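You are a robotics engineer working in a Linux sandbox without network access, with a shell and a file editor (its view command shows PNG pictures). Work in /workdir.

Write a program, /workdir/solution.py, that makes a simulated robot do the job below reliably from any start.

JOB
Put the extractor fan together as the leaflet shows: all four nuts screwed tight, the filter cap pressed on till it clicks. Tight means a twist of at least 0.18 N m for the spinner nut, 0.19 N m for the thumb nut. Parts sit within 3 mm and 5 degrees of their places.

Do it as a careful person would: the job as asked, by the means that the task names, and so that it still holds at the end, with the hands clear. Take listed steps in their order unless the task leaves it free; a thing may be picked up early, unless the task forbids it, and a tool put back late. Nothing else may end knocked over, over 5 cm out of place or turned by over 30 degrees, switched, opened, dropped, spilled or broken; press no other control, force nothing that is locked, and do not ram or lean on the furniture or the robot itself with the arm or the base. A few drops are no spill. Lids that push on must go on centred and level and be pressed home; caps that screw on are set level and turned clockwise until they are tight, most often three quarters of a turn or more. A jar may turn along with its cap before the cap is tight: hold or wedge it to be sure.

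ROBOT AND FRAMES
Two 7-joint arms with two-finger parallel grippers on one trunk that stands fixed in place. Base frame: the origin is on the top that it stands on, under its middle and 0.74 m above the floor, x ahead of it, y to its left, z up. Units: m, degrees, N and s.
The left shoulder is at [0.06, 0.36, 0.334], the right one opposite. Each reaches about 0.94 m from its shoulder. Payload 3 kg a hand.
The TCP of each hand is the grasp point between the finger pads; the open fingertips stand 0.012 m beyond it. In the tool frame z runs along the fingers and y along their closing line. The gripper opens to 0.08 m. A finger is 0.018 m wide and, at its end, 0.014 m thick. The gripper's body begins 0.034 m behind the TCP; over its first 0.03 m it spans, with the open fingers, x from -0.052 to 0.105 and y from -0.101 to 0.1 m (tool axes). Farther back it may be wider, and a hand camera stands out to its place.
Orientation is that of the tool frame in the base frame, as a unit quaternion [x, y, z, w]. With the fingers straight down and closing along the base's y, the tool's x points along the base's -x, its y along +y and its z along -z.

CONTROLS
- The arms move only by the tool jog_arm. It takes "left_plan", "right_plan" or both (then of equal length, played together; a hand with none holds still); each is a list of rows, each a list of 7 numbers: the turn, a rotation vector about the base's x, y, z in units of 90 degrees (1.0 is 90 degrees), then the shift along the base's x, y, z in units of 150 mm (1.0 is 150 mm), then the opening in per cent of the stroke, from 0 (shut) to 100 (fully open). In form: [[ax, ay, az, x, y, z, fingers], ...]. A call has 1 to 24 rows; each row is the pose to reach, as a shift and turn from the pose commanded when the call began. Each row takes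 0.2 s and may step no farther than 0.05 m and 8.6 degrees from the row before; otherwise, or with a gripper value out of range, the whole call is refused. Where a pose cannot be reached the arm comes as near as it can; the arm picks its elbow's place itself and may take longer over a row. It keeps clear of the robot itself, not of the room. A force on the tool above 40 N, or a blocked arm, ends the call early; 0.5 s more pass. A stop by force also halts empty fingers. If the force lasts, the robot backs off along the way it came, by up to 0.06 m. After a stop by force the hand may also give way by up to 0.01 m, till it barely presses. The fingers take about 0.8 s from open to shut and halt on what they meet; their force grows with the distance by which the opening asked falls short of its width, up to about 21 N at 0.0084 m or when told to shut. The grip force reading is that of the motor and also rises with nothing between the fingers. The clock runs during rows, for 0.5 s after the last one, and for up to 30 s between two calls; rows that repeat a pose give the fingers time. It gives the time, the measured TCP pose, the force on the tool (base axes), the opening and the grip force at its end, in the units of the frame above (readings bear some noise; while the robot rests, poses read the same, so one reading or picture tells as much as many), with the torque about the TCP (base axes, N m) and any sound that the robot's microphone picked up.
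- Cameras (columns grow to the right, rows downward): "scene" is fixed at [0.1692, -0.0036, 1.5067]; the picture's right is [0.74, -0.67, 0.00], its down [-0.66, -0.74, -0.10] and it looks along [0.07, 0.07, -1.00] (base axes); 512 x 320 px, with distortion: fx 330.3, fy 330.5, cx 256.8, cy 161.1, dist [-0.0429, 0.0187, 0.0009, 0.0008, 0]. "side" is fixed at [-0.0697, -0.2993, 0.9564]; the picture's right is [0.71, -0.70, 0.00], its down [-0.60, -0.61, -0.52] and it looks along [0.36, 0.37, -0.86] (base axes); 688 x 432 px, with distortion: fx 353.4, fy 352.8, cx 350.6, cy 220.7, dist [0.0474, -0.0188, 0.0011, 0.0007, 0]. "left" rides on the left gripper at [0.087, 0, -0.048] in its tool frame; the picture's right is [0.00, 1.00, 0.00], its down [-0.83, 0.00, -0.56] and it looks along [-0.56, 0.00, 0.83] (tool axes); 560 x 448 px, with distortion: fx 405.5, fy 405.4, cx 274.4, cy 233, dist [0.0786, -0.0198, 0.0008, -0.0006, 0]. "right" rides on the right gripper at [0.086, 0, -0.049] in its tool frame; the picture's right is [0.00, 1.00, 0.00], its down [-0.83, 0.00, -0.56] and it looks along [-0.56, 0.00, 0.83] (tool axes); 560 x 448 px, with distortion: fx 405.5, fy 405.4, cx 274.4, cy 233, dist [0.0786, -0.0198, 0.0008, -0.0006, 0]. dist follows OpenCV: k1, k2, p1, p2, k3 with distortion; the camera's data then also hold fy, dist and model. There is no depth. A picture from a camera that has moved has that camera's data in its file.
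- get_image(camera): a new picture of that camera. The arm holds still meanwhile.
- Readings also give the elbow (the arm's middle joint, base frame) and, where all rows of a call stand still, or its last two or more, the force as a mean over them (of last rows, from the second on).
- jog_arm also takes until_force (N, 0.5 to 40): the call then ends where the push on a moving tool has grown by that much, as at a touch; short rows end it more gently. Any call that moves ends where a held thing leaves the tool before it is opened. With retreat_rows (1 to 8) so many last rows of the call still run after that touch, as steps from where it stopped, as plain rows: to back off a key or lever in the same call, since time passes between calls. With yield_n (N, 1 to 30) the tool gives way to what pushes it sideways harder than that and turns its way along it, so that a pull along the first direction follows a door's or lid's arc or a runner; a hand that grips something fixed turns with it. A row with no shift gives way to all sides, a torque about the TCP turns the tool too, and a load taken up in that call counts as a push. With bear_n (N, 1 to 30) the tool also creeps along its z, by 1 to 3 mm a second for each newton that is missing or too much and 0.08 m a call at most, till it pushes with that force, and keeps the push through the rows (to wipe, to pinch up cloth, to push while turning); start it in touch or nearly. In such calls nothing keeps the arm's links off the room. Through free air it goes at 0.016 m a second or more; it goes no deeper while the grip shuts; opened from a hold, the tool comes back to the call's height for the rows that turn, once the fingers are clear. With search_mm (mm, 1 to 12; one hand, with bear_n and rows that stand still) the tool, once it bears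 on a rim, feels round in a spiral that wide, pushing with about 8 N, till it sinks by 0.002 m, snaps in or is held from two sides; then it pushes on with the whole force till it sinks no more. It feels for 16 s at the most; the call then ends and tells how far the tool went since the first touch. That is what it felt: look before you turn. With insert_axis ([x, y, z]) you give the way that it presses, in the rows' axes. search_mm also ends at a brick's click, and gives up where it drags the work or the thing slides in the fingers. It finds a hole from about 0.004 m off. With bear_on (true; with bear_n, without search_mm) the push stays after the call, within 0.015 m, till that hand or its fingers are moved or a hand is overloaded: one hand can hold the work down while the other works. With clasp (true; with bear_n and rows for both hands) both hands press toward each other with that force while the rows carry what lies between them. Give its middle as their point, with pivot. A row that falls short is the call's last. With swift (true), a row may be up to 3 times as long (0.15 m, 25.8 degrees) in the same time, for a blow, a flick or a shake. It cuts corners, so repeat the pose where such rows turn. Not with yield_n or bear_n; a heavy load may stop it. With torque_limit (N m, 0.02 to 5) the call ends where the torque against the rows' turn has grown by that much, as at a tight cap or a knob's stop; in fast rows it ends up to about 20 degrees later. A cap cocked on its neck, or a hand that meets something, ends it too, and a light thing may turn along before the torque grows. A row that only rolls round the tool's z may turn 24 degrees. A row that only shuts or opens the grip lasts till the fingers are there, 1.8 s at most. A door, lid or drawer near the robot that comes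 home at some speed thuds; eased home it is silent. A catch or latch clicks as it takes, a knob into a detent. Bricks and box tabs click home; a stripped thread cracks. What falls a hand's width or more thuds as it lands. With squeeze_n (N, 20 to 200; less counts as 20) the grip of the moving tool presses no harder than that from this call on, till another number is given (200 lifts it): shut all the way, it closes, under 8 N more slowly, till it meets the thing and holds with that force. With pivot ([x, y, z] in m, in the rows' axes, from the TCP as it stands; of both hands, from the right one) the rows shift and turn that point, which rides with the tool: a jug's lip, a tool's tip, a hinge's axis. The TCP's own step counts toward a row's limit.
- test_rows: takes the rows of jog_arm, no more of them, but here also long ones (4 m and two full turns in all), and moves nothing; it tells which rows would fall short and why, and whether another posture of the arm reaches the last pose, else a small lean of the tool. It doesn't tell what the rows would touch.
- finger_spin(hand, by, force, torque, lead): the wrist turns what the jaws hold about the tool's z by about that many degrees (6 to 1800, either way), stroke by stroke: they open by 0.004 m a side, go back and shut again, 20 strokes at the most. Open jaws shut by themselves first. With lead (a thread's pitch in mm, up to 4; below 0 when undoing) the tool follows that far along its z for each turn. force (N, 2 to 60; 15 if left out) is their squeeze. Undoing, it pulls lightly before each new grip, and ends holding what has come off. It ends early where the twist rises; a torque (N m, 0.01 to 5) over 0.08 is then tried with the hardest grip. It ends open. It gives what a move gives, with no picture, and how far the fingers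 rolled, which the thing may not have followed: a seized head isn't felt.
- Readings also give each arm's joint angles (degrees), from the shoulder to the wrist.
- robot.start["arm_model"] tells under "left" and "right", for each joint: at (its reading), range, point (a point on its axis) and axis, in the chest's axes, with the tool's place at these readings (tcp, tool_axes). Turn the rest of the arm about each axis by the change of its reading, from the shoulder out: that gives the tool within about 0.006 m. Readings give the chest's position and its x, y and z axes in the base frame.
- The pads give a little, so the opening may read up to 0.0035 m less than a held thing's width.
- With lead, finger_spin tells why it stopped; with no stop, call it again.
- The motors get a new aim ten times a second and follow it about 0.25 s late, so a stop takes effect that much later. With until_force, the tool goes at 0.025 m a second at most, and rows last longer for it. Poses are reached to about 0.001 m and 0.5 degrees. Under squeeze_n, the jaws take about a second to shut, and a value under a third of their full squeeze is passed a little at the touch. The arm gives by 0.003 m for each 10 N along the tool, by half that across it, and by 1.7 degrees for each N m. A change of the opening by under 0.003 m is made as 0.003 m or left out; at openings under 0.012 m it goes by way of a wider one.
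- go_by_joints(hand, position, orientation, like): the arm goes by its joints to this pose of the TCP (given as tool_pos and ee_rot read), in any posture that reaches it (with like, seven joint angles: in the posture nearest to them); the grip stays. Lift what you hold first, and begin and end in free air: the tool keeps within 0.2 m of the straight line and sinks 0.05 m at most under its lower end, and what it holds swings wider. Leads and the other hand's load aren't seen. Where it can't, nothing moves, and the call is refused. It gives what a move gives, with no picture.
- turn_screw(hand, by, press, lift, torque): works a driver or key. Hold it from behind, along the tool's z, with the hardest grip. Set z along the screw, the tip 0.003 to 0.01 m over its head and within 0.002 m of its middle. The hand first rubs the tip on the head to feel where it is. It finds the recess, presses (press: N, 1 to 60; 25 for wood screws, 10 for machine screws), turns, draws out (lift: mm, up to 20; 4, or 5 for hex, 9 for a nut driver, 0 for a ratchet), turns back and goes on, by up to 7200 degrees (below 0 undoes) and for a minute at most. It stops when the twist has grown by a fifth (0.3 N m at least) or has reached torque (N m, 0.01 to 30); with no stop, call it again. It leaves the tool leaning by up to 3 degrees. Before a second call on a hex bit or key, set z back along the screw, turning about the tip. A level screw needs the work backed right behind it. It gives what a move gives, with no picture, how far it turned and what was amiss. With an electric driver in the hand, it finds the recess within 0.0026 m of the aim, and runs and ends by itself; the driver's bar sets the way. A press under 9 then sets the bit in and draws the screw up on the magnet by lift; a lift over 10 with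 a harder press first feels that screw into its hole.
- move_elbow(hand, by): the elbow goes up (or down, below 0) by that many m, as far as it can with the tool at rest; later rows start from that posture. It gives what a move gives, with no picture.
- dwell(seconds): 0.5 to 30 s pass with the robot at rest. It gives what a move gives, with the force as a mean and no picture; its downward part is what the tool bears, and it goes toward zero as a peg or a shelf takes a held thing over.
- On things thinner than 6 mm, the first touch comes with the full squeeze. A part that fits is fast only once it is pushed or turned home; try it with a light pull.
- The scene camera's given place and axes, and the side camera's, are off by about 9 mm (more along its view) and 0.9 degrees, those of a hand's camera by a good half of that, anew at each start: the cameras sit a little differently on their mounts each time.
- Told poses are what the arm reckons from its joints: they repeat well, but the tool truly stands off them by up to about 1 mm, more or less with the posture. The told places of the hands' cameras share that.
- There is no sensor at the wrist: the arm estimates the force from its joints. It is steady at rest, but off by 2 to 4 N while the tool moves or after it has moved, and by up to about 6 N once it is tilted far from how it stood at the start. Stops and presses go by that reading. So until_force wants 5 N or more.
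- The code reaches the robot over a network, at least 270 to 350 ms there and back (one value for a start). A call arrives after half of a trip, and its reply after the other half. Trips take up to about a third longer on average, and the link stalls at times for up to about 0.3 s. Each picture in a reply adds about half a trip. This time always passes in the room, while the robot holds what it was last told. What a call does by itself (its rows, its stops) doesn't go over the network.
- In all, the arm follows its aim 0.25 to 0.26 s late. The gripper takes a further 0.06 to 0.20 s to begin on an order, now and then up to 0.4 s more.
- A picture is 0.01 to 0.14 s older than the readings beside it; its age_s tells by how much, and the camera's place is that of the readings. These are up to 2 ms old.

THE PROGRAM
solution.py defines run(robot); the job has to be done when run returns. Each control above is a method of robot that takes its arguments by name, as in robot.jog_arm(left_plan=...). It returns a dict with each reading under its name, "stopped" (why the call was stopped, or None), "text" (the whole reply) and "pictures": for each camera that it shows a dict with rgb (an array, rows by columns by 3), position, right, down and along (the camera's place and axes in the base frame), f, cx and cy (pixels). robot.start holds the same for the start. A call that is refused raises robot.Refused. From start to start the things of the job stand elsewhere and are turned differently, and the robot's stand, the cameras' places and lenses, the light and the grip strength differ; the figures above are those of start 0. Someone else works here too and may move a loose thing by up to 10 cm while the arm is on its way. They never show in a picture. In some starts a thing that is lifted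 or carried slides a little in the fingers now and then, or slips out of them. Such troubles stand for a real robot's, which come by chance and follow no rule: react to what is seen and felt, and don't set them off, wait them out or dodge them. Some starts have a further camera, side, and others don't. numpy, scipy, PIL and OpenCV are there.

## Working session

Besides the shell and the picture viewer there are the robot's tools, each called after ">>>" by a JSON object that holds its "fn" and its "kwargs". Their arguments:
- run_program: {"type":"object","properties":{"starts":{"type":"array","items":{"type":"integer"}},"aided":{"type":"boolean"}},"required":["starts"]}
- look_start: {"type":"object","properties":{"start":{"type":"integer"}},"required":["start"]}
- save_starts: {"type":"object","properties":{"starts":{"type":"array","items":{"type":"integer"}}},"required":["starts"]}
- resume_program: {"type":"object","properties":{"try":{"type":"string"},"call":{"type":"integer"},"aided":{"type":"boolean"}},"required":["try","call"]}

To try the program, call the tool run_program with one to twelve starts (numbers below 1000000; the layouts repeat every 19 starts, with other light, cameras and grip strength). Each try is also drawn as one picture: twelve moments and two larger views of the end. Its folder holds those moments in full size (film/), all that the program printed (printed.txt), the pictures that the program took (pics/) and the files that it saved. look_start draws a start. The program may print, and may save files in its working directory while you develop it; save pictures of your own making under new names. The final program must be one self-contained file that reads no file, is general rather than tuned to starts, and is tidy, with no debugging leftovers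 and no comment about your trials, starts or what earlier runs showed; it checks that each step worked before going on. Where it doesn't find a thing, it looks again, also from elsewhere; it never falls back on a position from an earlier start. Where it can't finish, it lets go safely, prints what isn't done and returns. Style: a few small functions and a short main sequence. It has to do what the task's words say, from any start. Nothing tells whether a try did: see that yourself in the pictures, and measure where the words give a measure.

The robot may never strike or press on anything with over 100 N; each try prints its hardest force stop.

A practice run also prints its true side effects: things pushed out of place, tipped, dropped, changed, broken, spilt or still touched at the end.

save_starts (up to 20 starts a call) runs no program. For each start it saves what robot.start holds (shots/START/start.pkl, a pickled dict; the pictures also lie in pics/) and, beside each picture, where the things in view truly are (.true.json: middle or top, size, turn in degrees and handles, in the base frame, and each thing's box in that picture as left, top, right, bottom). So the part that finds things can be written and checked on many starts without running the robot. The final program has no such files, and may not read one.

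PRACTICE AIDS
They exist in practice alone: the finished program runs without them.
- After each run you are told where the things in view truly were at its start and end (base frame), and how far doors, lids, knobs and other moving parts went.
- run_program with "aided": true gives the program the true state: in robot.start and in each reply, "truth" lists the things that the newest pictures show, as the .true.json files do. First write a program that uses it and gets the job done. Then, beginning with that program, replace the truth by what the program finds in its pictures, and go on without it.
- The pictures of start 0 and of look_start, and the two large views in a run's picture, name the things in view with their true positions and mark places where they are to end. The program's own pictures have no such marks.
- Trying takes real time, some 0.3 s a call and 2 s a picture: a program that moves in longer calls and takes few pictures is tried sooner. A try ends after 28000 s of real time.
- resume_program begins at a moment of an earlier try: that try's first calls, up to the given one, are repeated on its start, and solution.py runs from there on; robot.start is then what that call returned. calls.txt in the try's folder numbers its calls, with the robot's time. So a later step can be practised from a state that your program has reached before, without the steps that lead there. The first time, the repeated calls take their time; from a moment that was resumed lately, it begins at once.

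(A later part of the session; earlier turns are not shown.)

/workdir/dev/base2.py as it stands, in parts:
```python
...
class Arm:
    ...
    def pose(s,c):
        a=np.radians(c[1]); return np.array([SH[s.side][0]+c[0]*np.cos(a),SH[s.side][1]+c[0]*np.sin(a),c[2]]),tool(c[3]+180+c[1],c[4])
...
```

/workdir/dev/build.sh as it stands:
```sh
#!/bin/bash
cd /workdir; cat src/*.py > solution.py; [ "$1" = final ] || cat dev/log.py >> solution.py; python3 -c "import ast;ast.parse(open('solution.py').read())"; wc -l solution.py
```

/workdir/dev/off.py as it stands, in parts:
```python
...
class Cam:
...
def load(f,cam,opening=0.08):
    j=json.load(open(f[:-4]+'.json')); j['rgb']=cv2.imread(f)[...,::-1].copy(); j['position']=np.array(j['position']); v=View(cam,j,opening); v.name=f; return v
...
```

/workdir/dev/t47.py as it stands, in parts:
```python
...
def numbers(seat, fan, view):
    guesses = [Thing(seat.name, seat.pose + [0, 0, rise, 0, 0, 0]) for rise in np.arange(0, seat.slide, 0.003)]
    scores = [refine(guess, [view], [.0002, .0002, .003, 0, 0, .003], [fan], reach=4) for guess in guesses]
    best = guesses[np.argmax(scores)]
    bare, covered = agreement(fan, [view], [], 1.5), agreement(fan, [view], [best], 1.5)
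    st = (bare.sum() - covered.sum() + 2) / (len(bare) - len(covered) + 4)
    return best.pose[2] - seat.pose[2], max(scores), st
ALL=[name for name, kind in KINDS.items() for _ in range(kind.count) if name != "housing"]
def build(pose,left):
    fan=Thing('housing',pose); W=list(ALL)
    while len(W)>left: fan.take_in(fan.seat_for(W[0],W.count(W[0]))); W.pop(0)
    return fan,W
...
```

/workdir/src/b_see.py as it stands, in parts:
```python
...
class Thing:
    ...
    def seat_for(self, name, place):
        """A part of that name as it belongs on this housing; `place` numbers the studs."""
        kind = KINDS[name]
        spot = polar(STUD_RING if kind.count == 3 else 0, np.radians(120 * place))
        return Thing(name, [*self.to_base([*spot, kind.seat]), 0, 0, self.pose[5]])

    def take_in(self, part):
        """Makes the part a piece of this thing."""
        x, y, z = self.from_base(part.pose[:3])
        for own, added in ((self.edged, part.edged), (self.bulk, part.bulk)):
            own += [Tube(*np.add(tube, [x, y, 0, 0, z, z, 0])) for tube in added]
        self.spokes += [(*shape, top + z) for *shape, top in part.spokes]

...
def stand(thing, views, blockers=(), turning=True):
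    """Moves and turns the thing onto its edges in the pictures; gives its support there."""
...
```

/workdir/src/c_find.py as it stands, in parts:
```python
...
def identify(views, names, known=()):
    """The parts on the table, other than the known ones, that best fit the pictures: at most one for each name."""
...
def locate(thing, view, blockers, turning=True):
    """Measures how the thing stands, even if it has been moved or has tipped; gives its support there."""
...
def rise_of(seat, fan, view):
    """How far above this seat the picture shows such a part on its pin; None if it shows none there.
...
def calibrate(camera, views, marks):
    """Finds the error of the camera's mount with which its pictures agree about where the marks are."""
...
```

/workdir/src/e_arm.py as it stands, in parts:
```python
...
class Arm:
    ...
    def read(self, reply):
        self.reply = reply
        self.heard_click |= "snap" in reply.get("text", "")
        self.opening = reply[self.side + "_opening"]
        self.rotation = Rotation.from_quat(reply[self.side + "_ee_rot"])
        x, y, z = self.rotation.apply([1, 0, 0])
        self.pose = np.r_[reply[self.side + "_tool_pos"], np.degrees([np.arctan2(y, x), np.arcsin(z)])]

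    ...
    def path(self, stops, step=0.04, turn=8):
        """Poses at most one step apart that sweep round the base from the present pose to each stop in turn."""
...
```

```bash
cd /workdir; ls runs/044_start128/pics | grep png | head -40 | tr '\n' ' '; cat > dev/t49.py <<'E'
exec(open('/workdir/dev/t47.py').read().split('runs=[')[0])
d='runs/044_start128'
F=[f for f in sorted(glob.glob(d+'/pics/*.png'),key=lambda f:int(os.path.basename(f).split('_')[0])) if '/000_' not in f and 'left' in f]
cam=Cam()
V=[load(f,cam) for f in F[:24]]
print([(os.path.basename(v.name),v.tcp.round(2).tolist()) for v in V])
for n in (587,625,657,816):
    v=load(f'{d}/pics/{n}_left.png',cam,0.067); print(n,v.tcp)
E
timeout 100 python3 dev/t49.py
```

```text
000_left.png 000_right.png 000_scene.png 000_side.png 005_left.png 008_left.png 010_left.png 013_left.png 015_left.png 018_right.png 020_right.png 023_right.png 025_right.png 032_left.png 034_left.png 037_left.png 039_left.png 042_left.png 044_left.png 052_right.png 055_right.png 057_right.png 061_right.png 063_right.png 066_right.png 074_right.png 077_right.png 091_right.png 093_right.png 108_right.png 111_right.png 125_right.png 128_right.png 136_right.png 141_right.png 145_right.png 148_right.png 156_right.png 163_right.png 175_right.png [('005_left.png', [0.53, 0.48, 0.42]), ('008_left.png', [0.53, 0.17, 0.42]), ('010_left.png', [0.37, 0.14, 0.45]), ('013_left.png', [0.42, 0.49, 0.45]), ('015_left.png', [0.38, 0.49, 0.48]), ('032_left.png', [0.35, 0.09, 0.14]), ('034_left.png', [0.35, 0.09, 0.14]), ('037_left.png', [0.35, 0.09, 0.14]), ('039_left.png', [0.35, 0.09, 0.14]), ('042_left.png', [0.35, 0.09, 0.14]), ('044_left.png', [0.35, 0.09, 0.14]), ('226_left.png', [0.48, 0.26, 0.12]), ('228_left.png', [0.47, 0.26, 0.06]), ('236_left.png',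 [0.41, -0.14, 0.14]), ('240_left.png', [0.39, -0.14, 0.14]), ('248_left.png', [0.38, -0.14, 0.14]), ('252_left.png', [0.48, 0.33, 0.12]), ('254_left.png', [0.48, 0.33, 0.06]), ('262_left.png', [0.33, 0.0, 0.14]), ('269_left.png', [0.33, 0.0, 0.14]), ('275_left.png', [0.48, 0.65, 0.12]), ('277_left.png', [0.48, 0.65, 0.06]), ('285_left.png', [0.48, -0.02, 0.14]), ('293_left.png', [0.48, -0.02, 0.14])]
587 [ 0.3938 -0.0385  0.1624]
625 [ 0.3933 -0.0392  0.1468]
657 [ 0.3927 -0.0392  0.1467]
816 [ 0.3924 -0.039   0.1465]
```

```bash
cd /workdir; cat > dev/t49.py <<'E'
exec(open('/workdir/dev/t47.py').read().split('runs=[')[0])
for s in (128,120,123):
    d=f'runs/044_start{s}'
    F=[f for f in sorted(glob.glob(d+'/pics/*.png'),key=lambda f:int(os.path.basename(f).split('_')[0])) if '/000_' not in f and f[:-4].split('_')[-1] in('left','right')]
    cams={'left':Cam(),'right':Cam()}; side=lambda f:f[:-4].split('_')[-1]
    V=[load(f,cams[side(f)]) for f in F[:21]]
    for k,c in cams.items(): c.wood=np.median([np.percentile(v.tint[:320],35) for v in V[:9] if v.camera is c])
    marks=identify(V[:9],[n for n in ALL if 'nut' in n or n in('impeller','sleeve')])
    G=[f for f in F if int(os.path.basename(f).split('_')[0]) in (587,625,657,689,721,753,784,816)] if s==128 else F[-7:]
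    for k in {side(f) for f in G}: calibrate(cams[k],[v for v in V if v.camera is cams[k]],marks)
    for f in G:
        v=load(f,cams[side(f)],0.067)
        if v.tcp[2]<0.145 or v.tcp[2]>0.19: continue
        best=None
        for a in np.radians(range(0,120,40)):
            fan,W=build([*v.tcp[:2],0,0,0,a],1); sc=stand(fan,[v])
            if best is None or sc>best[0]: best=sc,fan.pose.copy()
        fan,W=build(best[1],1); seat=fan.seat_for('cap',1); whole=deepcopy(fan); whole.take_in(seat); locate(whole,v,[],False); fan.pose=whole.pose
        r,sc,st=numbers(fan.seat_for('cap',1),fan,v)
        print(f[5:],round(v.tcp[2],3),round(best[0],2),np.round([r,sc,st],3),'old',sc>.16+.7*st,'new',rise_of(fan.seat_for('cap',1),fan,v),flush=True)
E
timeout 200 python3 dev/t49.py
```

```text
044_start128/pics/587_left.png 0.162 0.44 [-0.002  0.424  0.345] old True new None
044_start128/pics/625_left.png 0.147 0.37 [-0.002  0.398  0.268] old True new None
044_start128/pics/657_left.png 0.147 0.4 [-0.002  0.376  0.286] old True new None
044_start128/pics/689_left.png 0.147 0.41 [-0.002  0.378  0.282] old True new None
044_start128/pics/721_left.png 0.147 0.39 [-0.002  0.385  0.27 ] old True new None
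044_start128/pics/753_left.png 0.146 0.42 [-0.002  0.382  0.274] old True new None
044_start128/pics/784_left.png 0.146 0.4 [-0.002  0.387  0.276] old True new None
044_start128/pics/816_left.png 0.147 0.42 [-0.002  0.378  0.303] old True new None
044_start120/pics/462_left.png 0.152 0.1 [0.003 0.039 0.024] old False new None
044_start120/pics/467_left.png 0.162 0.53 [-0.002  0.323  0.441] old False new None
044_start120/pics/483_left.png 0.147 0.41 [-0.002  0.324  0.268] old False new None
044_start120/pics/490_left.png 0.175 0.44 [0.001 0.909 0.026] old True new 0.0013826998978546945
044_start123/pics/641_left.png 0.153 0.14 [0.008 0.068 0.008] old False new None
044_start123/pics/646_left.png 0.163 0.49 [-0.003  0.339  0.456] old False new None
044_start123/pics/661_left.png 0.147 0.35 [-0.002  0.355  0.319] old False new None
044_start123/pics/669_left.png 0.175 0.4 [0.    0.914 0.023] old True new 6.828677116932358e-05
```

```bash
cd /workdir; cp -r src src_v45; bash dev/build.sh final; diff solution.py runs/044_start128/solution.py; awk 'length>120' solution.py | wc -l; python3 -c "import solution; print('ok')"
```

```text
1180 solution.py
480,482c480
<     """How far above this seat the picture shows such a part on its pin; None if it shows none there.
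<     More has to show of the filter and the cap, whose rims nearly match those of the hub under them."""
<     least = 0.4 if seat.name in ("filter", "cap") else 0.16
---
>     """How far above this seat the picture shows such a part on its pin; None if it shows none there."""
489c487
<     return best.pose[2] - seat.pose[2] if max(scores) > least + 0.7 * shows_through else None
---
>     return best.pose[2] - seat.pose[2] if max(scores) > 0.16 + 0.7 * shows_through else None
0
ok
```

>>> {"fn": "run_program", "kwargs": {"starts": [130,131,132,133,135,136,137,138,139,140]}}

```text
start 130: the program ran to its end; ended at 1667 s after 565 calls; force stops 0; side effects: none; picture: runs/045_start130/film.png
truly, at the start (base frame, m): fan housing middle [0.265, 0.311, 0.042], turned -75.0 degrees; impeller middle [0.175, 0.061, 0.013], turned 93.0 degrees; rubber sleeve middle [0.434, 0.361, 0.01], turned -66.0 degrees; rubber sleeve middle [0.426, 0.415, 0.01], turned 172.0 degrees; rubber sleeve middle [0.37, 0.626, 0.01], turned -5.0 degrees; fan grille middle [0.209, 0.579, 0.015], turned 174.0 degrees; grease filter middle [0.238, -0.181, 0.009], turned 159.0 degrees; spinner nut middle [0.445, 0.199, 0.01], turned -177.0 degrees; thumb nut middle [0.364, 0.086, 0.008], turned -141.0 degrees; thumb nut middle [0.433, -0.225, 0.008], turned -177.0 degrees; thumb nut middle [0.378, -0.068, 0.008], turned -32.0 degrees; filter cap middle [0.451, 0.482, 0.009], turned -76.0 degrees; leaflet middle [0.61, 0.239, 0.133], turned -89.0 degrees
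truly, at the end (base frame, m): fan housing middle [0.339, 0.019, 0.042], turned 151.0 degrees; impeller middle [0.338, 0.02, 0.049], turned 122.0 degrees; rubber sleeve middle [0.296, -0.059, 0.056], turned -168.0 degrees; rubber sleeve middle [0.292, 0.093, 0.056], turned 100.0 degrees; rubber sleeve middle [0.427, 0.021, 0.056], turned -89.0 degrees; fan grille middle [0.334, 0.027, 0.081], turned 32.0 degrees; grease filter middle [0.339, 0.019, 0.079], turned -151.0 degrees; spinner nut middle [0.339, 0.019, 0.072], turned 51.0 degrees; thumb nut middle [0.296, -0.058, 0.079], turned -176.0 degrees; thumb nut middle [0.427, 0.021, 0.079], turned -152.0 degrees; thumb nut middle [0.293, 0.094, 0.079], turned -55.0 degrees; filter cap middle [0.339, 0.019, 0.098], turned -147.0 degrees; leaflet middle [0.624, -0.445, 0.133], turned -90.0 degrees
Mishap: the housing slipped out of the fingers
Mishap: the sleeve slipped out of the fingers
The fan is put together.

start 131: the program ran to its end; ended at 1623 s after 495 calls; force stops 0; side effects: none; picture: runs/045_start131/film.png
truly, at the start (base frame, m): fan housing middle [0.266, 0.453, 0.042], turned -68.0 degrees; impeller middle [0.338, 0.187, 0.013], turned 24.0 degrees; rubber sleeve middle [0.586, 0.616, 0.01], turned -84.0 degrees; rubber sleeve middle [0.43, 0.365, 0.01], turned 127.0 degrees; rubber sleeve middle [0.425, 0.431, 0.01], turned -66.0 degrees; fan grille middle [0.349, 0.727, 0.015], turned -168.0 degrees; grease filter middle [0.203, -0.043, 0.009], turned -140.0 degrees; spinner nut middle [0.468, 0.068, 0.01], turned -138.0 degrees; thumb nut middle [0.206, 0.226, 0.008], turned -171.0 degrees; thumb nut middle [0.378, -0.138, 0.008], turned -126.0 degrees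; thumb nut middle [0.481, 0.0, 0.008], turned 178.0 degrees; filter cap middle [0.521, 0.596, 0.009], turned 15.0 degrees; leaflet middle [0.62, 0.296, 0.133], turned -93.0 degrees; leaflet middle [0.624, -0.345, 0.133], turned -90.0 degrees
truly, at the end (base frame, m): fan housing middle [0.306, 0.011, 0.042], turned 178.0 degrees; impeller middle [0.308, 0.01, 0.049], turned -30.0 degrees; rubber sleeve middle [0.384, 0.052, 0.056], turned -132.0 degrees; rubber sleeve middle [0.302, -0.076, 0.056], turned 59.0 degrees; rubber sleeve middle [0.232, 0.058, 0.056], turned -143.0 degrees; fan grille middle [0.299, 0.016, 0.081], turned 57.0 degrees; grease filter middle [0.307, 0.011, 0.079], turned -151.0 degrees; spinner nut middle [0.306, 0.011, 0.072], turned 96.0 degrees; thumb nut middle [0.384, 0.052, 0.079], turned 142.0 degrees; thumb nut middle [0.232, 0.059, 0.079], turned 170.0 degrees; thumb nut middle [0.303, -0.076, 0.079], turned -145.0 degrees; filter cap middle [0.306, 0.011, 0.098], turned -67.0 degrees; amber soap bottle middle [0.36, -0.45, 0.052], turned -94.0 degrees; leaflet middle [0.624, -0.345, 0.133], turned -90.0 degrees
The fan is put together.

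start 132: the program ran to its end; ended at 1552 s after 509 calls; force stops 1, the hardest at 40 N; side effects: none; picture: runs/045_start132/film.png
truly, at the start (base frame, m): fan housing middle [0.261, 0.331, 0.042], turned 20.0 degrees; impeller middle [0.224, 0.0, 0.013], turned 173.0 degrees; rubber sleeve middle [0.222, 0.147, 0.01], turned 53.0 degrees; rubber sleeve middle [0.558, 0.523, 0.01], turned 61.0 degrees; rubber sleeve middle [0.428, 0.624, 0.01], turned 169.0 degrees; fan grille middle [0.206, 0.627, 0.015], turned 52.0 degrees; grease filter middle [0.281, -0.206, 0.009], turned 110.0 degrees; spinner nut middle [0.428, -0.174, 0.01], turned -120.0 degrees; thumb nut middle [0.273, 0.118, 0.008], turned -9.0 degrees; thumb nut middle [0.132, 0.135, 0.008], turned -171.0 degrees; thumb nut middle [0.338, -0.01, 0.008], turned 63.0 degrees; filter cap middle [0.451, 0.445, 0.009], turned -86.0 degrees; leaflet middle [0.624, -0.445, 0.133], turned -90.0 degrees; pot brush middle [0.335, -0.355, 0.041], turned -180.0 degrees; pump collar middle [0.355, -0.465, 0.015], turned 180.0 degrees; amber soap bottle middle [0.36, -0.55, 0.052], turned -94.0 degrees
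truly, at the end (base frame, m): fan housing middle [0.308, 0.012, 0.042], turned -73.0 degrees; impeller middle [0.306, 0.013, 0.049], turned 170.0 degrees; rubber sleeve middle [0.288, -0.074, 0.056], turned 15.0 degrees; rubber sleeve middle [0.243, 0.073, 0.056], turned -26.0 degrees; rubber sleeve middle [0.392, 0.039, 0.056], turned 164.0 degrees; fan grille middle [0.316, 0.016, 0.081], turned -73.0 degrees; grease filter middle [0.308, 0.012, 0.079], turned 140.0 degrees; spinner nut middle [0.308, 0.012, 0.072], turned 169.0 degrees; thumb nut middle [0.243, 0.072, 0.079], turned -62.0 degrees; thumb nut middle [0.392, 0.039, 0.079], turned -88.0 degrees; thumb nut middle [0.288, -0.073, 0.079], turned 88.0 degrees; filter cap middle [0.307, 0.013, 0.098], turned -156.0 degrees; leaflet middle [0.624, -0.445, 0.133], turned -90.0 degrees
The fan is put together.

start 133: the program ran to its end; ended at 2476 s after 845 calls; force stops 0; side effects: none; picture: runs/045_start133/film.png
truly, at the start (base frame, m): fan housing middle [0.276, 0.308, 0.042], turned -93.0 degrees; impeller middle [0.172, 0.104, 0.013], turned -100.0 degrees; rubber sleeve middle [0.423, 0.13, 0.01], turned -8.0 degrees; rubber sleeve middle [0.463, 0.149, 0.01], turned -143.0 degrees; rubber sleeve middle [0.422, 0.716, 0.01], turned -76.0 degrees; fan grille middle [0.184, 0.523, 0.015], turned 4.0 degrees; grease filter middle [0.131, -0.151, 0.009], turned 94.0 degrees; spinner nut middle [0.467, 0.342, 0.01], turned -79.0 degrees; thumb nut middle [0.433, 0.25, 0.008], turned -68.0 degrees; thumb nut middle [0.39, -0.239, 0.008], turned 111.0 degrees; thumb nut middle [0.437, 0.0, 0.008], turned -39.0 degrees; filter cap middle [0.362, 0.524, 0.009],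 turned 105.0 degrees; leaflet middle [0.62, 0.237, 0.133], turned -88.0 degrees
truly, at the end (base frame, m): fan housing middle [0.364, -0.012, 0.042], turned -155.0 degrees; impeller middle [0.364, -0.013, 0.049], turned -103.0 degrees; rubber sleeve middle [0.401, -0.091, 0.056], turned 0.0 degrees; rubber sleeve middle [0.277, -0.004, 0.056], turned 69.0 degrees; rubber sleeve middle [0.415, 0.06, 0.056], turned -84.0 degrees; fan grille middle [0.37, -0.005, 0.081], turned -36.0 degrees; grease filter middle [0.365, -0.012, 0.079], turned 134.0 degrees; spinner nut middle [0.364, -0.012, 0.072], turned 140.0 degrees; thumb nut middle [0.415, 0.06, 0.079], turned -91.0 degrees; thumb nut middle [0.277, -0.003, 0.079], turned 108.0 degrees; thumb nut middle [0.401, -0.092, 0.079], turned -127.0 degrees; filter cap middle [0.365, -0.012, 0.098], turned 18.0 degrees; leaflet middle [0.624, -0.445, 0.133], turned -90.0 degrees
Mishap: the sleeve slipped out of the fingers
Mishap: the grille slipped out of the fingers
Mishap: the fingers met something above the grille
Mishap: the fingers met something above the grille
Mishap: the grille is not where it was
Mishap: the thumb nut slipped out of the fingers
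Mishap: the cap does not go on
The fan is put together.

start 135: the program ran to its end; ended at 1443 s after 461 calls; force stops 0; side effects: none; picture: runs/045_start135/film.png
truly, at the start (base frame, m): fan housing middle [0.27, 0.273, 0.042], turned -179.0 degrees; impeller middle [0.135, 0.026, 0.013], turned 179.0 degrees; rubber sleeve middle [0.356, 0.579, 0.01], turned 139.0 degrees; rubber sleeve middle [0.497, 0.381, 0.01], turned -120.0 degrees; rubber sleeve middle [0.449, 0.368, 0.01], turned 90.0 degrees; fan grille middle [0.121, 0.539, 0.015], turned -60.0 degrees; grease filter middle [0.292, -0.198, 0.009], turned 145.0 degrees; spinner nut middle [0.429, 0.192, 0.01], turned 179.0 degrees; thumb nut middle [0.322, 0.133, 0.008], turned 111.0 degrees; thumb nut middle [0.538, -0.179, 0.008], turned -3.0 degrees; thumb nut middle [0.407, 0.142, 0.008], turned -174.0 degrees; filter cap middle [0.319, 0.432, 0.009], turned -7.0 degrees; leaflet middle [0.627, 0.24, 0.133], turned -89.0 degrees; pot brush middle [0.335, -0.355, 0.041], turned 180.0 degrees
truly, at the end (base frame, m): fan housing middle [0.364, -0.003, 0.042], turned 114.0 degrees; impeller middle [0.363, -0.005, 0.049], turned -120.0 degrees; rubber sleeve middle [0.374, 0.084, 0.056], turned 51.0 degrees; rubber sleeve middle [0.284, -0.038, 0.056], turned 122.0 degrees; rubber sleeve middle [0.436, -0.056, 0.056], turned 21.0 degrees; fan grille middle [0.356, -0.007, 0.081], turned 114.0 degrees; grease filter middle [0.365, -0.004, 0.079], turned 115.0 degrees; spinner nut middle [0.364, -0.003, 0.072], turned 116.0 degrees; thumb nut middle [0.435, -0.056, 0.079], turned 32.0 degrees; thumb nut middle [0.374, 0.084, 0.079], turned -47.0 degrees;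 thumb nut middle [0.284, -0.039, 0.079], turned 153.0 degrees; filter cap middle [0.364, -0.004, 0.097], turned -87.0 degrees; leaflet middle [0.624, -0.445, 0.133], turned -90.0 degrees
The fan is put together.

start 136: the program ran to its end; ended at 2199 s after 753 calls; force stops 0; side effects: none; picture: runs/045_start136/film.png
truly, at the start (base frame, m): fan housing middle [0.267, 0.223, 0.042], turned -7.0 degrees; impeller middle [0.172, -0.131, 0.013], turned 67.0 degrees; rubber sleeve middle [0.446, 0.345, 0.01], turned 144.0 degrees; rubber sleeve middle [0.441, 0.149, 0.01], turned 81.0 degrees; rubber sleeve middle [0.426, 0.408, 0.01], turned 92.0 degrees; fan grille middle [0.271, 0.485, 0.015], turned 41.0 degrees; grease filter middle [0.491, -0.239, 0.009], turned 90.0 degrees; spinner nut middle [0.444, 0.206, 0.01], turned 126.0 degrees; thumb nut middle [0.15, 0.043, 0.008], turned 61.0 degrees; thumb nut middle [0.353, -0.169, 0.008], turned -96.0 degrees; thumb nut middle [0.303, 0.029, 0.008], turned 180.0 degrees; filter cap middle [0.501, 0.469, 0.009], turned 89.0 degrees; leaflet middle [0.614, 0.069, 0.133], turned -94.0 degrees; leaflet middle [0.624, -0.545, 0.133], turned -90.0 degrees
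truly, at the end (base frame, m): fan housing middle [0.341, 0.001, 0.042], turned -61.0 degrees; impeller middle [0.34, 0.003, 0.049], turned 92.0 degrees; rubber sleeve middle [0.265, 0.046, 0.056], turned 83.0 degrees; rubber sleeve middle [0.34, -0.086, 0.056], turned 89.0 degrees; rubber sleeve middle [0.417, 0.044, 0.056], turned 43.0 degrees; fan grille middle [0.349, 0.006, 0.081], turned -61.0 degrees; grease filter middle [0.341, 0.001, 0.079], turned 100.0 degrees; spinner nut middle [0.341, 0.001, 0.072], turned 44.0 degrees; thumb nut middle [0.265, 0.046, 0.079], turned -135.0 degrees; thumb nut middle [0.339, -0.087, 0.079], turned 94.0 degrees; thumb nut middle [0.417, 0.044, 0.079], turned 158.0 degrees; filter cap middle [0.341, 0.001, 0.097], turned 19.0 degrees
Mishap: the sleeve slipped out of the fingers
Mishap: the sleeve slipped out of the fingers
Mishap: the sleeve slipped out of the fingers
Mishap: the thumb nut slipped out of the fingers
Mishap: the thumb nut slipped out of the fingers
The fan is put together.

start 137: the program ran to its end; ended at 1514 s after 481 calls; force stops 0; side effects: none; picture: runs/045_start137/film.png
truly, at the start (base frame, m): fan housing middle [0.305, 0.242, 0.042], turned -165.0 degrees; impeller middle [0.19, 0.01, 0.013], turned 170.0 degrees; rubber sleeve middle [0.402, 0.497, 0.01], turned 110.0 degrees; rubber sleeve middle [0.257, 0.442, 0.01], turned -88.0 degrees; rubber sleeve middle [0.433, 0.394, 0.01], turned 95.0 degrees; fan grille middle [0.238, 0.662, 0.015], turned -24.0 degrees; grease filter middle [0.18, -0.195, 0.009], turned 138.0 degrees; spinner nut middle [0.382, -0.196, 0.01], turned 89.0 degrees; thumb nut middle [0.307, -0.06, 0.008], turned -88.0 degrees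; thumb nut middle [0.373, -0.015, 0.008], turned 42.0 degrees; thumb nut middle [0.314, -0.113, 0.008], turned 106.0 degrees; filter cap middle [0.52, 0.614, 0.009], turned -139.0 degrees; leaflet middle [0.6, 0.122, 0.133], turned -85.0 degrees
truly, at the end (base frame, m): fan housing middle [0.369, 0.048, 0.042], turned -172.0 degrees; impeller middle [0.369, 0.051, 0.049], turned 93.0 degrees; rubber sleeve middle [0.287, 0.081, 0.056], turned 37.0 degrees; rubber sleeve middle [0.381, -0.039, 0.056], turned -162.0 degrees; rubber sleeve middle [0.439, 0.103, 0.056], turned 104.0 degrees; fan grille middle [0.376, 0.054, 0.081], turned -52.0 degrees; grease filter middle [0.369, 0.048, 0.079], turned -171.0 degrees; spinner nut middle [0.369, 0.048, 0.072], turned 43.0 degrees; thumb nut middle [0.381, -0.039, 0.079], turned -144.0 degrees; thumb nut middle [0.438, 0.103, 0.079], turned 86.0 degrees; thumb nut middle [0.287, 0.081, 0.079], turned 104.0 degrees; filter cap middle [0.369, 0.048, 0.098], turned 151.0 degrees; leaflet middle [0.624, -0.445, 0.133], turned -90.0 degrees
The fan is put together.

start 138: the program ran to its end; ended at 1766 s after 591 calls; force stops 0; side effects: none; picture: runs/045_start138/film.png
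truly, at the start (base frame, m): fan housing middle [0.312, 0.417, 0.042], turned -87.0 degrees; impeller middle [0.173, 0.185, 0.013], turned 93.0 degrees; rubber sleeve middle [0.284, 0.174, 0.01], turned -16.0 degrees; rubber sleeve middle [0.525, 0.677, 0.01], turned -117.0 degrees; rubber sleeve middle [0.444, 0.358, 0.01], turned 45.0 degrees; fan grille middle [0.307, 0.656, 0.015], turned 151.0 degrees; grease filter middle [0.179, -0.042, 0.009], turned 72.0 degrees; spinner nut middle [0.496, -0.075, 0.01], turned 82.0 degrees; thumb nut middle [0.36, 0.09, 0.008], turned 12.0 degrees; thumb nut middle [0.463, -0.017, 0.008], turned 63.0 degrees; thumb nut middle [0.429, -0.142, 0.008], turned 54.0 degrees; filter cap middle [0.522, 0.588, 0.009], turned -115.0 degrees; leaflet middle [0.598, 0.282, 0.133], turned -88.0 degrees
truly, at the end (base frame, m): fan housing middle [0.346, 0.023, 0.042], turned 161.0 degrees; impeller middle [0.346, 0.025, 0.049], turned 76.0 degrees; rubber sleeve middle [0.318, -0.06, 0.056], turned -53.0 degrees; rubber sleeve middle [0.433, 0.04, 0.056], turned 148.0 degrees; rubber sleeve middle [0.288, 0.089, 0.056], turned -71.0 degrees; fan grille middle [0.34, 0.03, 0.081], turned 41.0 degrees; grease filter middle [0.347, 0.023, 0.079], turned 145.0 degrees; spinner nut middle [0.346, 0.023, 0.072], turned -36.0 degrees; thumb nut middle [0.432, 0.04, 0.079], turned -29.0 degrees; thumb nut middle [0.318, -0.06, 0.079], turned 23.0 degrees; thumb nut middle [0.288, 0.089, 0.079], turned 34.0 degrees; filter cap middle [0.347, 0.024, 0.098], turned -176.0 degrees; amber soap bottle middle [0.36, -0.45, 0.052], turned -94.0 degrees; leaflet middle [0.624, -0.345, 0.133], turned -90.0 degrees
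Mishap: the impeller slipped out of the fingers
Mishap: the filter slipped out of the fingers
The fan is put together.

start 139: the program ran to its end; ended at 1458 s after 453 calls; force stops 0; side effects: none; picture: runs/045_start139/film.png
truly, at the start (base frame, m): fan housing middle [0.299, 0.337, 0.042], turned 177.0 degrees; impeller middle [0.162, 0.114, 0.013], turned 94.0 degrees; rubber sleeve middle [0.44, 0.232, 0.01], turned -136.0 degrees; rubber sleeve middle [0.415, 0.149, 0.01], turned -68.0 degrees; rubber sleeve middle [0.468, 0.323, 0.01], turned 113.0 degrees; fan grille middle [0.32, 0.566, 0.015], turned 92.0 degrees; grease filter middle [0.351, -0.241, 0.009], turned -115.0 degrees; spinner nut middle [0.456, -0.051, 0.01], turned -63.0 degrees; thumb nut middle [0.373, 0.067, 0.008], turned -94.0 degrees; thumb nut middle [0.211, -0.026, 0.008], turned 167.0 degrees; thumb nut middle [0.292, 0.123, 0.008], turned 102.0 degrees; filter cap middle [0.587, 0.556, 0.009], turned -110.0 degrees; leaflet middle [0.611, 0.159, 0.133], turned -93.0 degrees
truly, at the end (base frame, m): fan housing middle [0.364, -0.044, 0.042], turned 112.0 degrees; impeller middle [0.365, -0.042, 0.049], turned 68.0 degrees; rubber sleeve middle [0.283, -0.077, 0.056], turned -78.0 degrees; rubber sleeve middle [0.433, -0.098, 0.056], turned -111.0 degrees; rubber sleeve middle [0.376, 0.044, 0.056], turned 42.0 degrees; fan grille middle [0.366, -0.034, 0.081], turned -8.0 degrees; grease filter middle [0.365, -0.043, 0.079], turned -75.0 degrees; spinner nut middle [0.364, -0.044, 0.072], turned 158.0 degrees; thumb nut middle [0.434, -0.098, 0.079], turned -150.0 degrees; thumb nut middle [0.283, -0.077, 0.079], turned 59.0 degrees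; thumb nut middle [0.377, 0.043, 0.079], turned 85.0 degrees; filter cap middle [0.364, -0.044, 0.098], turned 180.0 degrees
The fan is put together.

start 140: the program ran to its end; ended at 1408 s after 435 calls; force stops 0; side effects: none; picture: runs/045_start140/film.png
truly, at the start (base frame, m): fan housing middle [0.203, 0.17, 0.042], turned -88.0 degrees; impeller middle [0.179, -0.091, 0.013], turned -41.0 degrees; rubber sleeve middle [0.43, 0.224, 0.01], turned 98.0 degrees; rubber sleeve middle [0.467, 0.283, 0.01], turned -150.0 degrees; rubber sleeve middle [0.428, 0.4, 0.01], turned -90.0 degrees; fan grille middle [0.242, 0.465, 0.015], turned -159.0 degrees; grease filter middle [0.272, -0.319, 0.009], turned -174.0 degrees; spinner nut middle [0.421, 0.169, 0.01], turned -141.0 degrees; thumb nut middle [0.362, -0.181, 0.008], turned 112.0 degrees; thumb nut middle [0.458, -0.173, 0.008], turned 128.0 degrees; thumb nut middle [0.484, -0.31, 0.008], turned -160.0 degrees; filter cap middle [0.526, 0.444, 0.009], turned -94.0 degrees; leaflet middle [0.605, 0.031, 0.133], turned -94.0 degrees
truly, at the end (base frame, m): fan housing middle [0.329, 0.013, 0.042], turned -133.0 degrees; impeller middle [0.331, 0.012, 0.049], turned -36.0 degrees; rubber sleeve middle [0.394, -0.047, 0.056], turned 45.0 degrees; rubber sleeve middle [0.245, -0.013, 0.056], turned 149.0 degrees; rubber sleeve middle [0.348, 0.099, 0.056], turned -151.0 degrees; fan grille middle [0.32, 0.011, 0.081], turned 107.0 degrees; grease filter middle [0.33, 0.013, 0.079], turned -154.0 degrees; spinner nut middle [0.329, 0.013, 0.072], turned 178.0 degrees; thumb nut middle [0.394, -0.046, 0.079], turned 106.0 degrees; thumb nut middle [0.245, -0.013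, 0.079], turned -29.0 degrees; thumb nut middle [0.348, 0.099, 0.079], turned -88.0 degrees; filter cap middle [0.329, 0.013, 0.097], turned -154.0 degrees
The fan is put together.
```

```bash
cd /workdir; python3 - <<'E'
import numpy as np
R={130:dict(h=(.339,.019),c=[(.338,.020),(.339,.019),(.339,.019),(.339,.019)],s=[(.296,-.059),(.292,.093),(.427,.021),(.296,-.058),(.427,.021),(.293,.094)],hy=151,gy=32),
131:dict(h=(.306,.011),c=[(.308,.010),(.307,.011),(.306,.011),(.306,.011)],s=[(.384,.052),(.302,-.076),(.232,.058),(.384,.052),(.232,.059),(.303,-.076)],hy=178,gy=57),
132:dict(h=(.308,.012),c=[(.306,.013),(.308,.012),(.308,.012),(.307,.013)],s=[(.288,-.074),(.243,.073),(.392,.039),(.243,.072),(.392,.039),(.288,-.073)],hy=-73,gy=-73),
133:dict(h=(.364,-.012),c=[(.364,-.013),(.365,-.012),(.364,-.012),(.365,-.012)],s=[(.401,-.091),(.277,-.004),(.415,.06),(.415,.06),(.277,-.003),(.401,-.092)],hy=-155,gy=-36),
135:dict(h=(.364,-.003),c=[(.363,-.005),(.365,-.004),(.364,-.003),(.364,-.004)],s=[(.374,.084),(.284,-.038),(.436,-.056),(.435,-.056),(.374,.084),(.284,-.039)],hy=114,gy=114),
136:dict(h=(.341,.001),c=[(.34,.003),(.341,.001),(.341,.001),(.341,.001)],s=[(.265,.046),(.34,-.086),(.417,.044),(.265,.046),(.339,-.087),(.417,.044)],hy=-61,gy=-61),
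137:dict(h=(.369,.048),c=[(.369,.051),(.369,.048),(.369,.048),(.369,.048)],s=[(.287,.081),(.381,-.039),(.439,.103),(.381,-.039),(.438,.103),(.287,.081)],hy=-172,gy=-52),
138:dict(h=(.346,.023),c=[(.346,.025),(.347,.023),(.346,.023),(.347,.024)],s=[(.318,-.06),(.433,.04),(.288,.089),(.432,.04),(.318,-.06),(.288,.089)],hy=161,gy=41),
139:dict(h=(.364,-.044),c=[(.365,-.042),(.365,-.043),(.364,-.044),(.364,-.044)],s=[(.283,-.077),(.433,-.098),(.376,.044),(.434,-.098),(.283,-.077),(.377,.043)],hy=112,gy=-8),
140:dict(h=(.329,.013),c=[(.331,.012),(.33,.013),(.329,.013),(.329,.013)],s=[(.394,-.047),(.245,-.013),(.348,.099),(.394,-.046),(.245,-.013),(.348,.099)],hy=-133,gy=107)}
for k,r in R.items():
    h=np.array(r['h']); print(k,'axis mm (impeller box middle, filter, spinner, cap)',np.round(1000*np.linalg.norm(np.array(r['c'])-h,axis=1),1),'stud ring mm',np.round(1000*(np.linalg.norm(np.array(r['s'])-h,axis=1)-.088),1),'grille turn',(r['gy']-r['hy']+60)%120-60)
E
python3 - <<'E'
import json,glob
for f in sorted(glob.glob('/workdir/shots/0/pics/*.true.json'))[:1]:
    for t in json.load(open(f)) if isinstance(json.load(open(f)),list) else json.load(open(f)).get('things',[]):
        if t['name']=='impeller': print(t)
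E
cmp solution.py runs/045_start140/solution.py && echo same; grep -n "open(\|truth\|import " solution.py; grep -n "print(" solution.py
```

```text
130 axis mm (impeller box middle, filter, spinner, cap) [1.4 0.  0.  0. ] stud ring mm [ 1.1 -0.3  0.   0.2  0.  -0. ] grille turn 1
131 axis mm (impeller box middle, filter, spinner, cap) [2.2 1.  0.  0. ] stud ring mm [ 0.1 -0.9 -0.3  0.1  0.2 -0.9] grille turn -1
132 axis mm (impeller box middle, filter, spinner, cap) [2.2 0.  0.  1.4] stud ring mm [ 0.3  1.1  0.2  0.5  0.2 -0.7] grille turn 0
133 axis mm (impeller box middle, filter, spinner, cap) [1. 1. 0. 1.] stud ring mm [-0.8 -0.6  0.2  0.2 -0.5  0.1] grille turn -1
135 axis mm (impeller box middle, filter, spinner, cap) [2.2 1.4 0.  1. ] stud ring mm [-0.4 -0.7  1.4  0.6 -0.4 -0.3] grille turn 0
136 axis mm (impeller box middle, filter, spinner, cap) [2.2 0.  0.  0. ] stud ring mm [ 0.3 -1.  -0.7  0.3  0.  -0.7] grille turn 0
137 axis mm (impeller box middle, filter, spinner, cap) [3. 0. 0. 0.] stud ring mm [ 0.4 -0.2  1.  -0.2  0.2  0.4] grille turn 0
138 axis mm (impeller box middle, filter, spinner, cap) [2.  1.  0.  1.4] stud ring mm [-0.4  0.6 -0.1 -0.3 -0.4 -0.1] grille turn 0
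139 axis mm (impeller box middle, filter, spinner, cap) [2.2 1.4 0.  0. ] stud ring mm [-0.5 -0.4  0.8  0.4 -0.5 -0. ] grille turn 0
140 axis mm (impeller box middle, filter, spinner, cap) [2.2 1.  0.  0. ] stud ring mm [ 0.5 -0.1  0.1 -0.2 -0.1  0.1] grille turn 0
{'name': 'impeller', 'centre': [0.172, 0.104, 0.013], 'size': [0.138, 0.142, 0.026], 'yaw': -100.0, 'tilt': 0, 'foot_top_z': [0.0, 0.026]}
same
2:from collections import Counter, namedtuple
3:from contextlib import suppress
4:from copy import deepcopy
5:from itertools import chain, permutations, product
7:import cv2
8:import numpy as np
9:from scipy import ndimage
10:from scipy.optimize import least_squares
11:from scipy.spatial.transform import Rotation
1166:            print("Mishap:", trouble)
1176:        print("The fan is put together.")
1178:        print("Giving up. Not done:", ", ".join(job.wanted))
```

View /workdir/runs/045_start133/film.png

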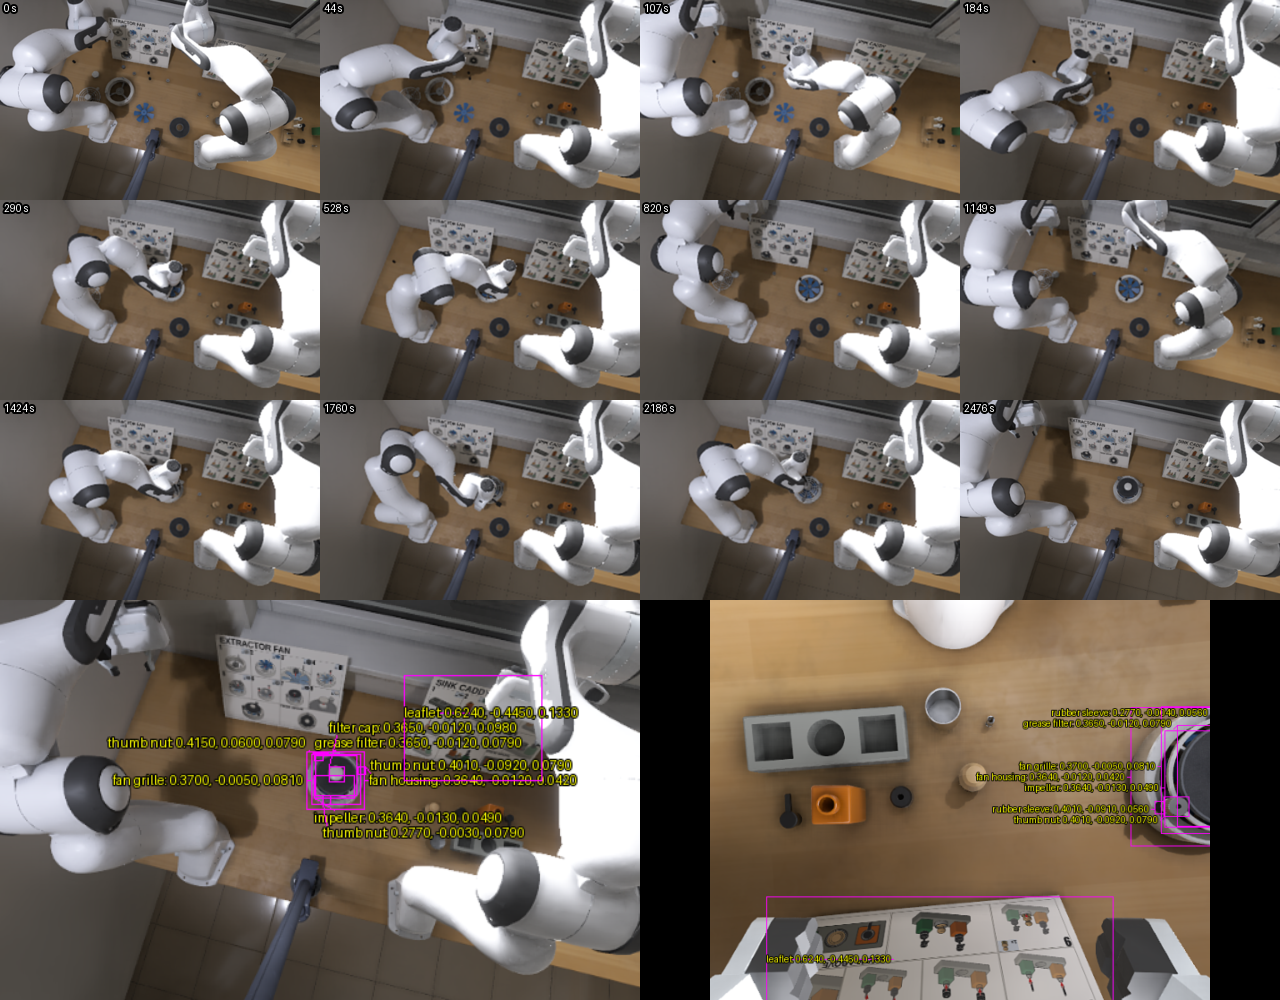

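View /workdir/runs/045_start130/film.png

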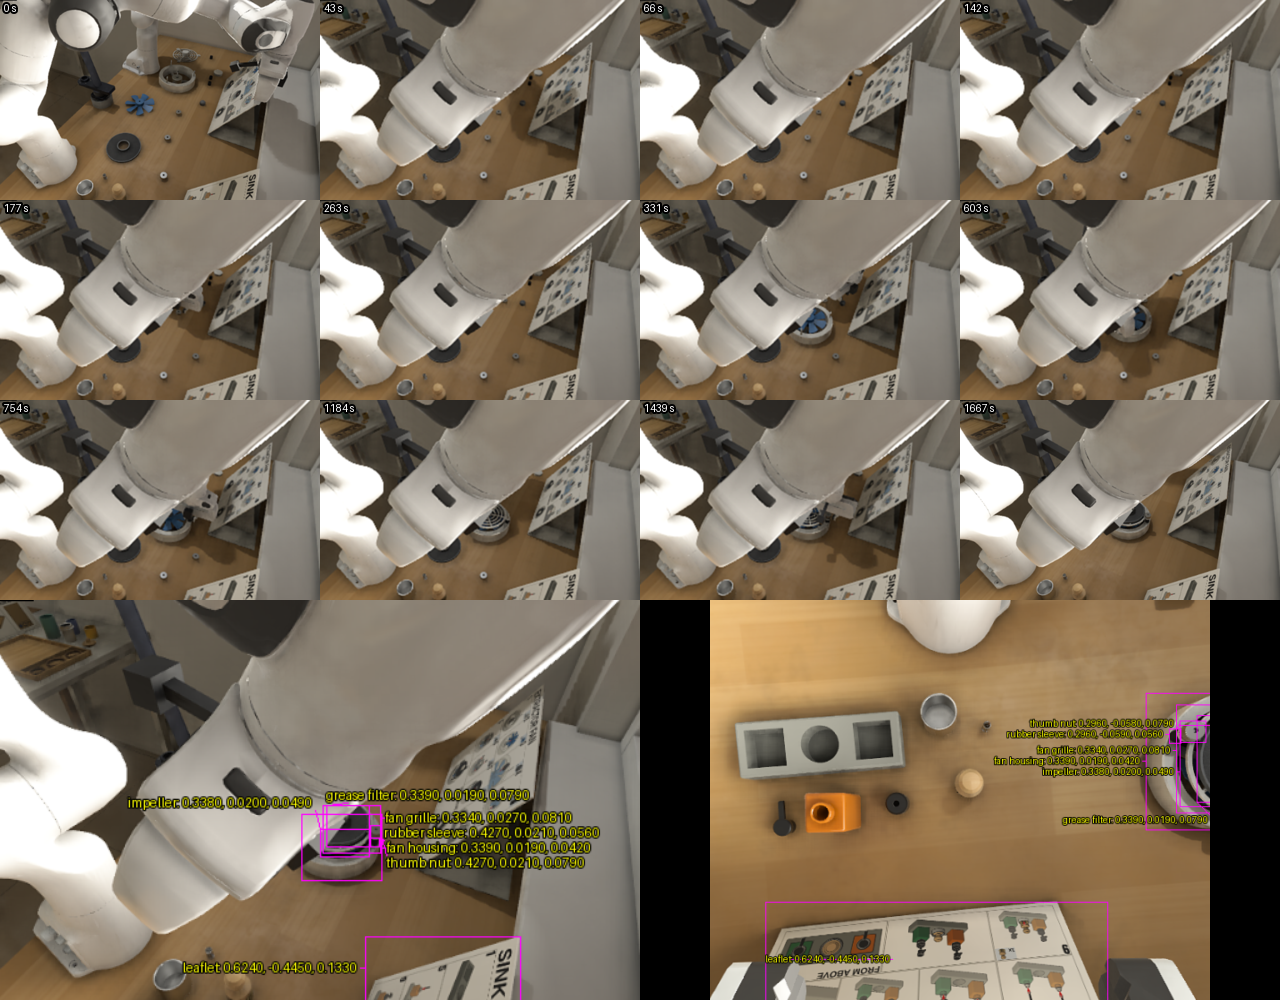

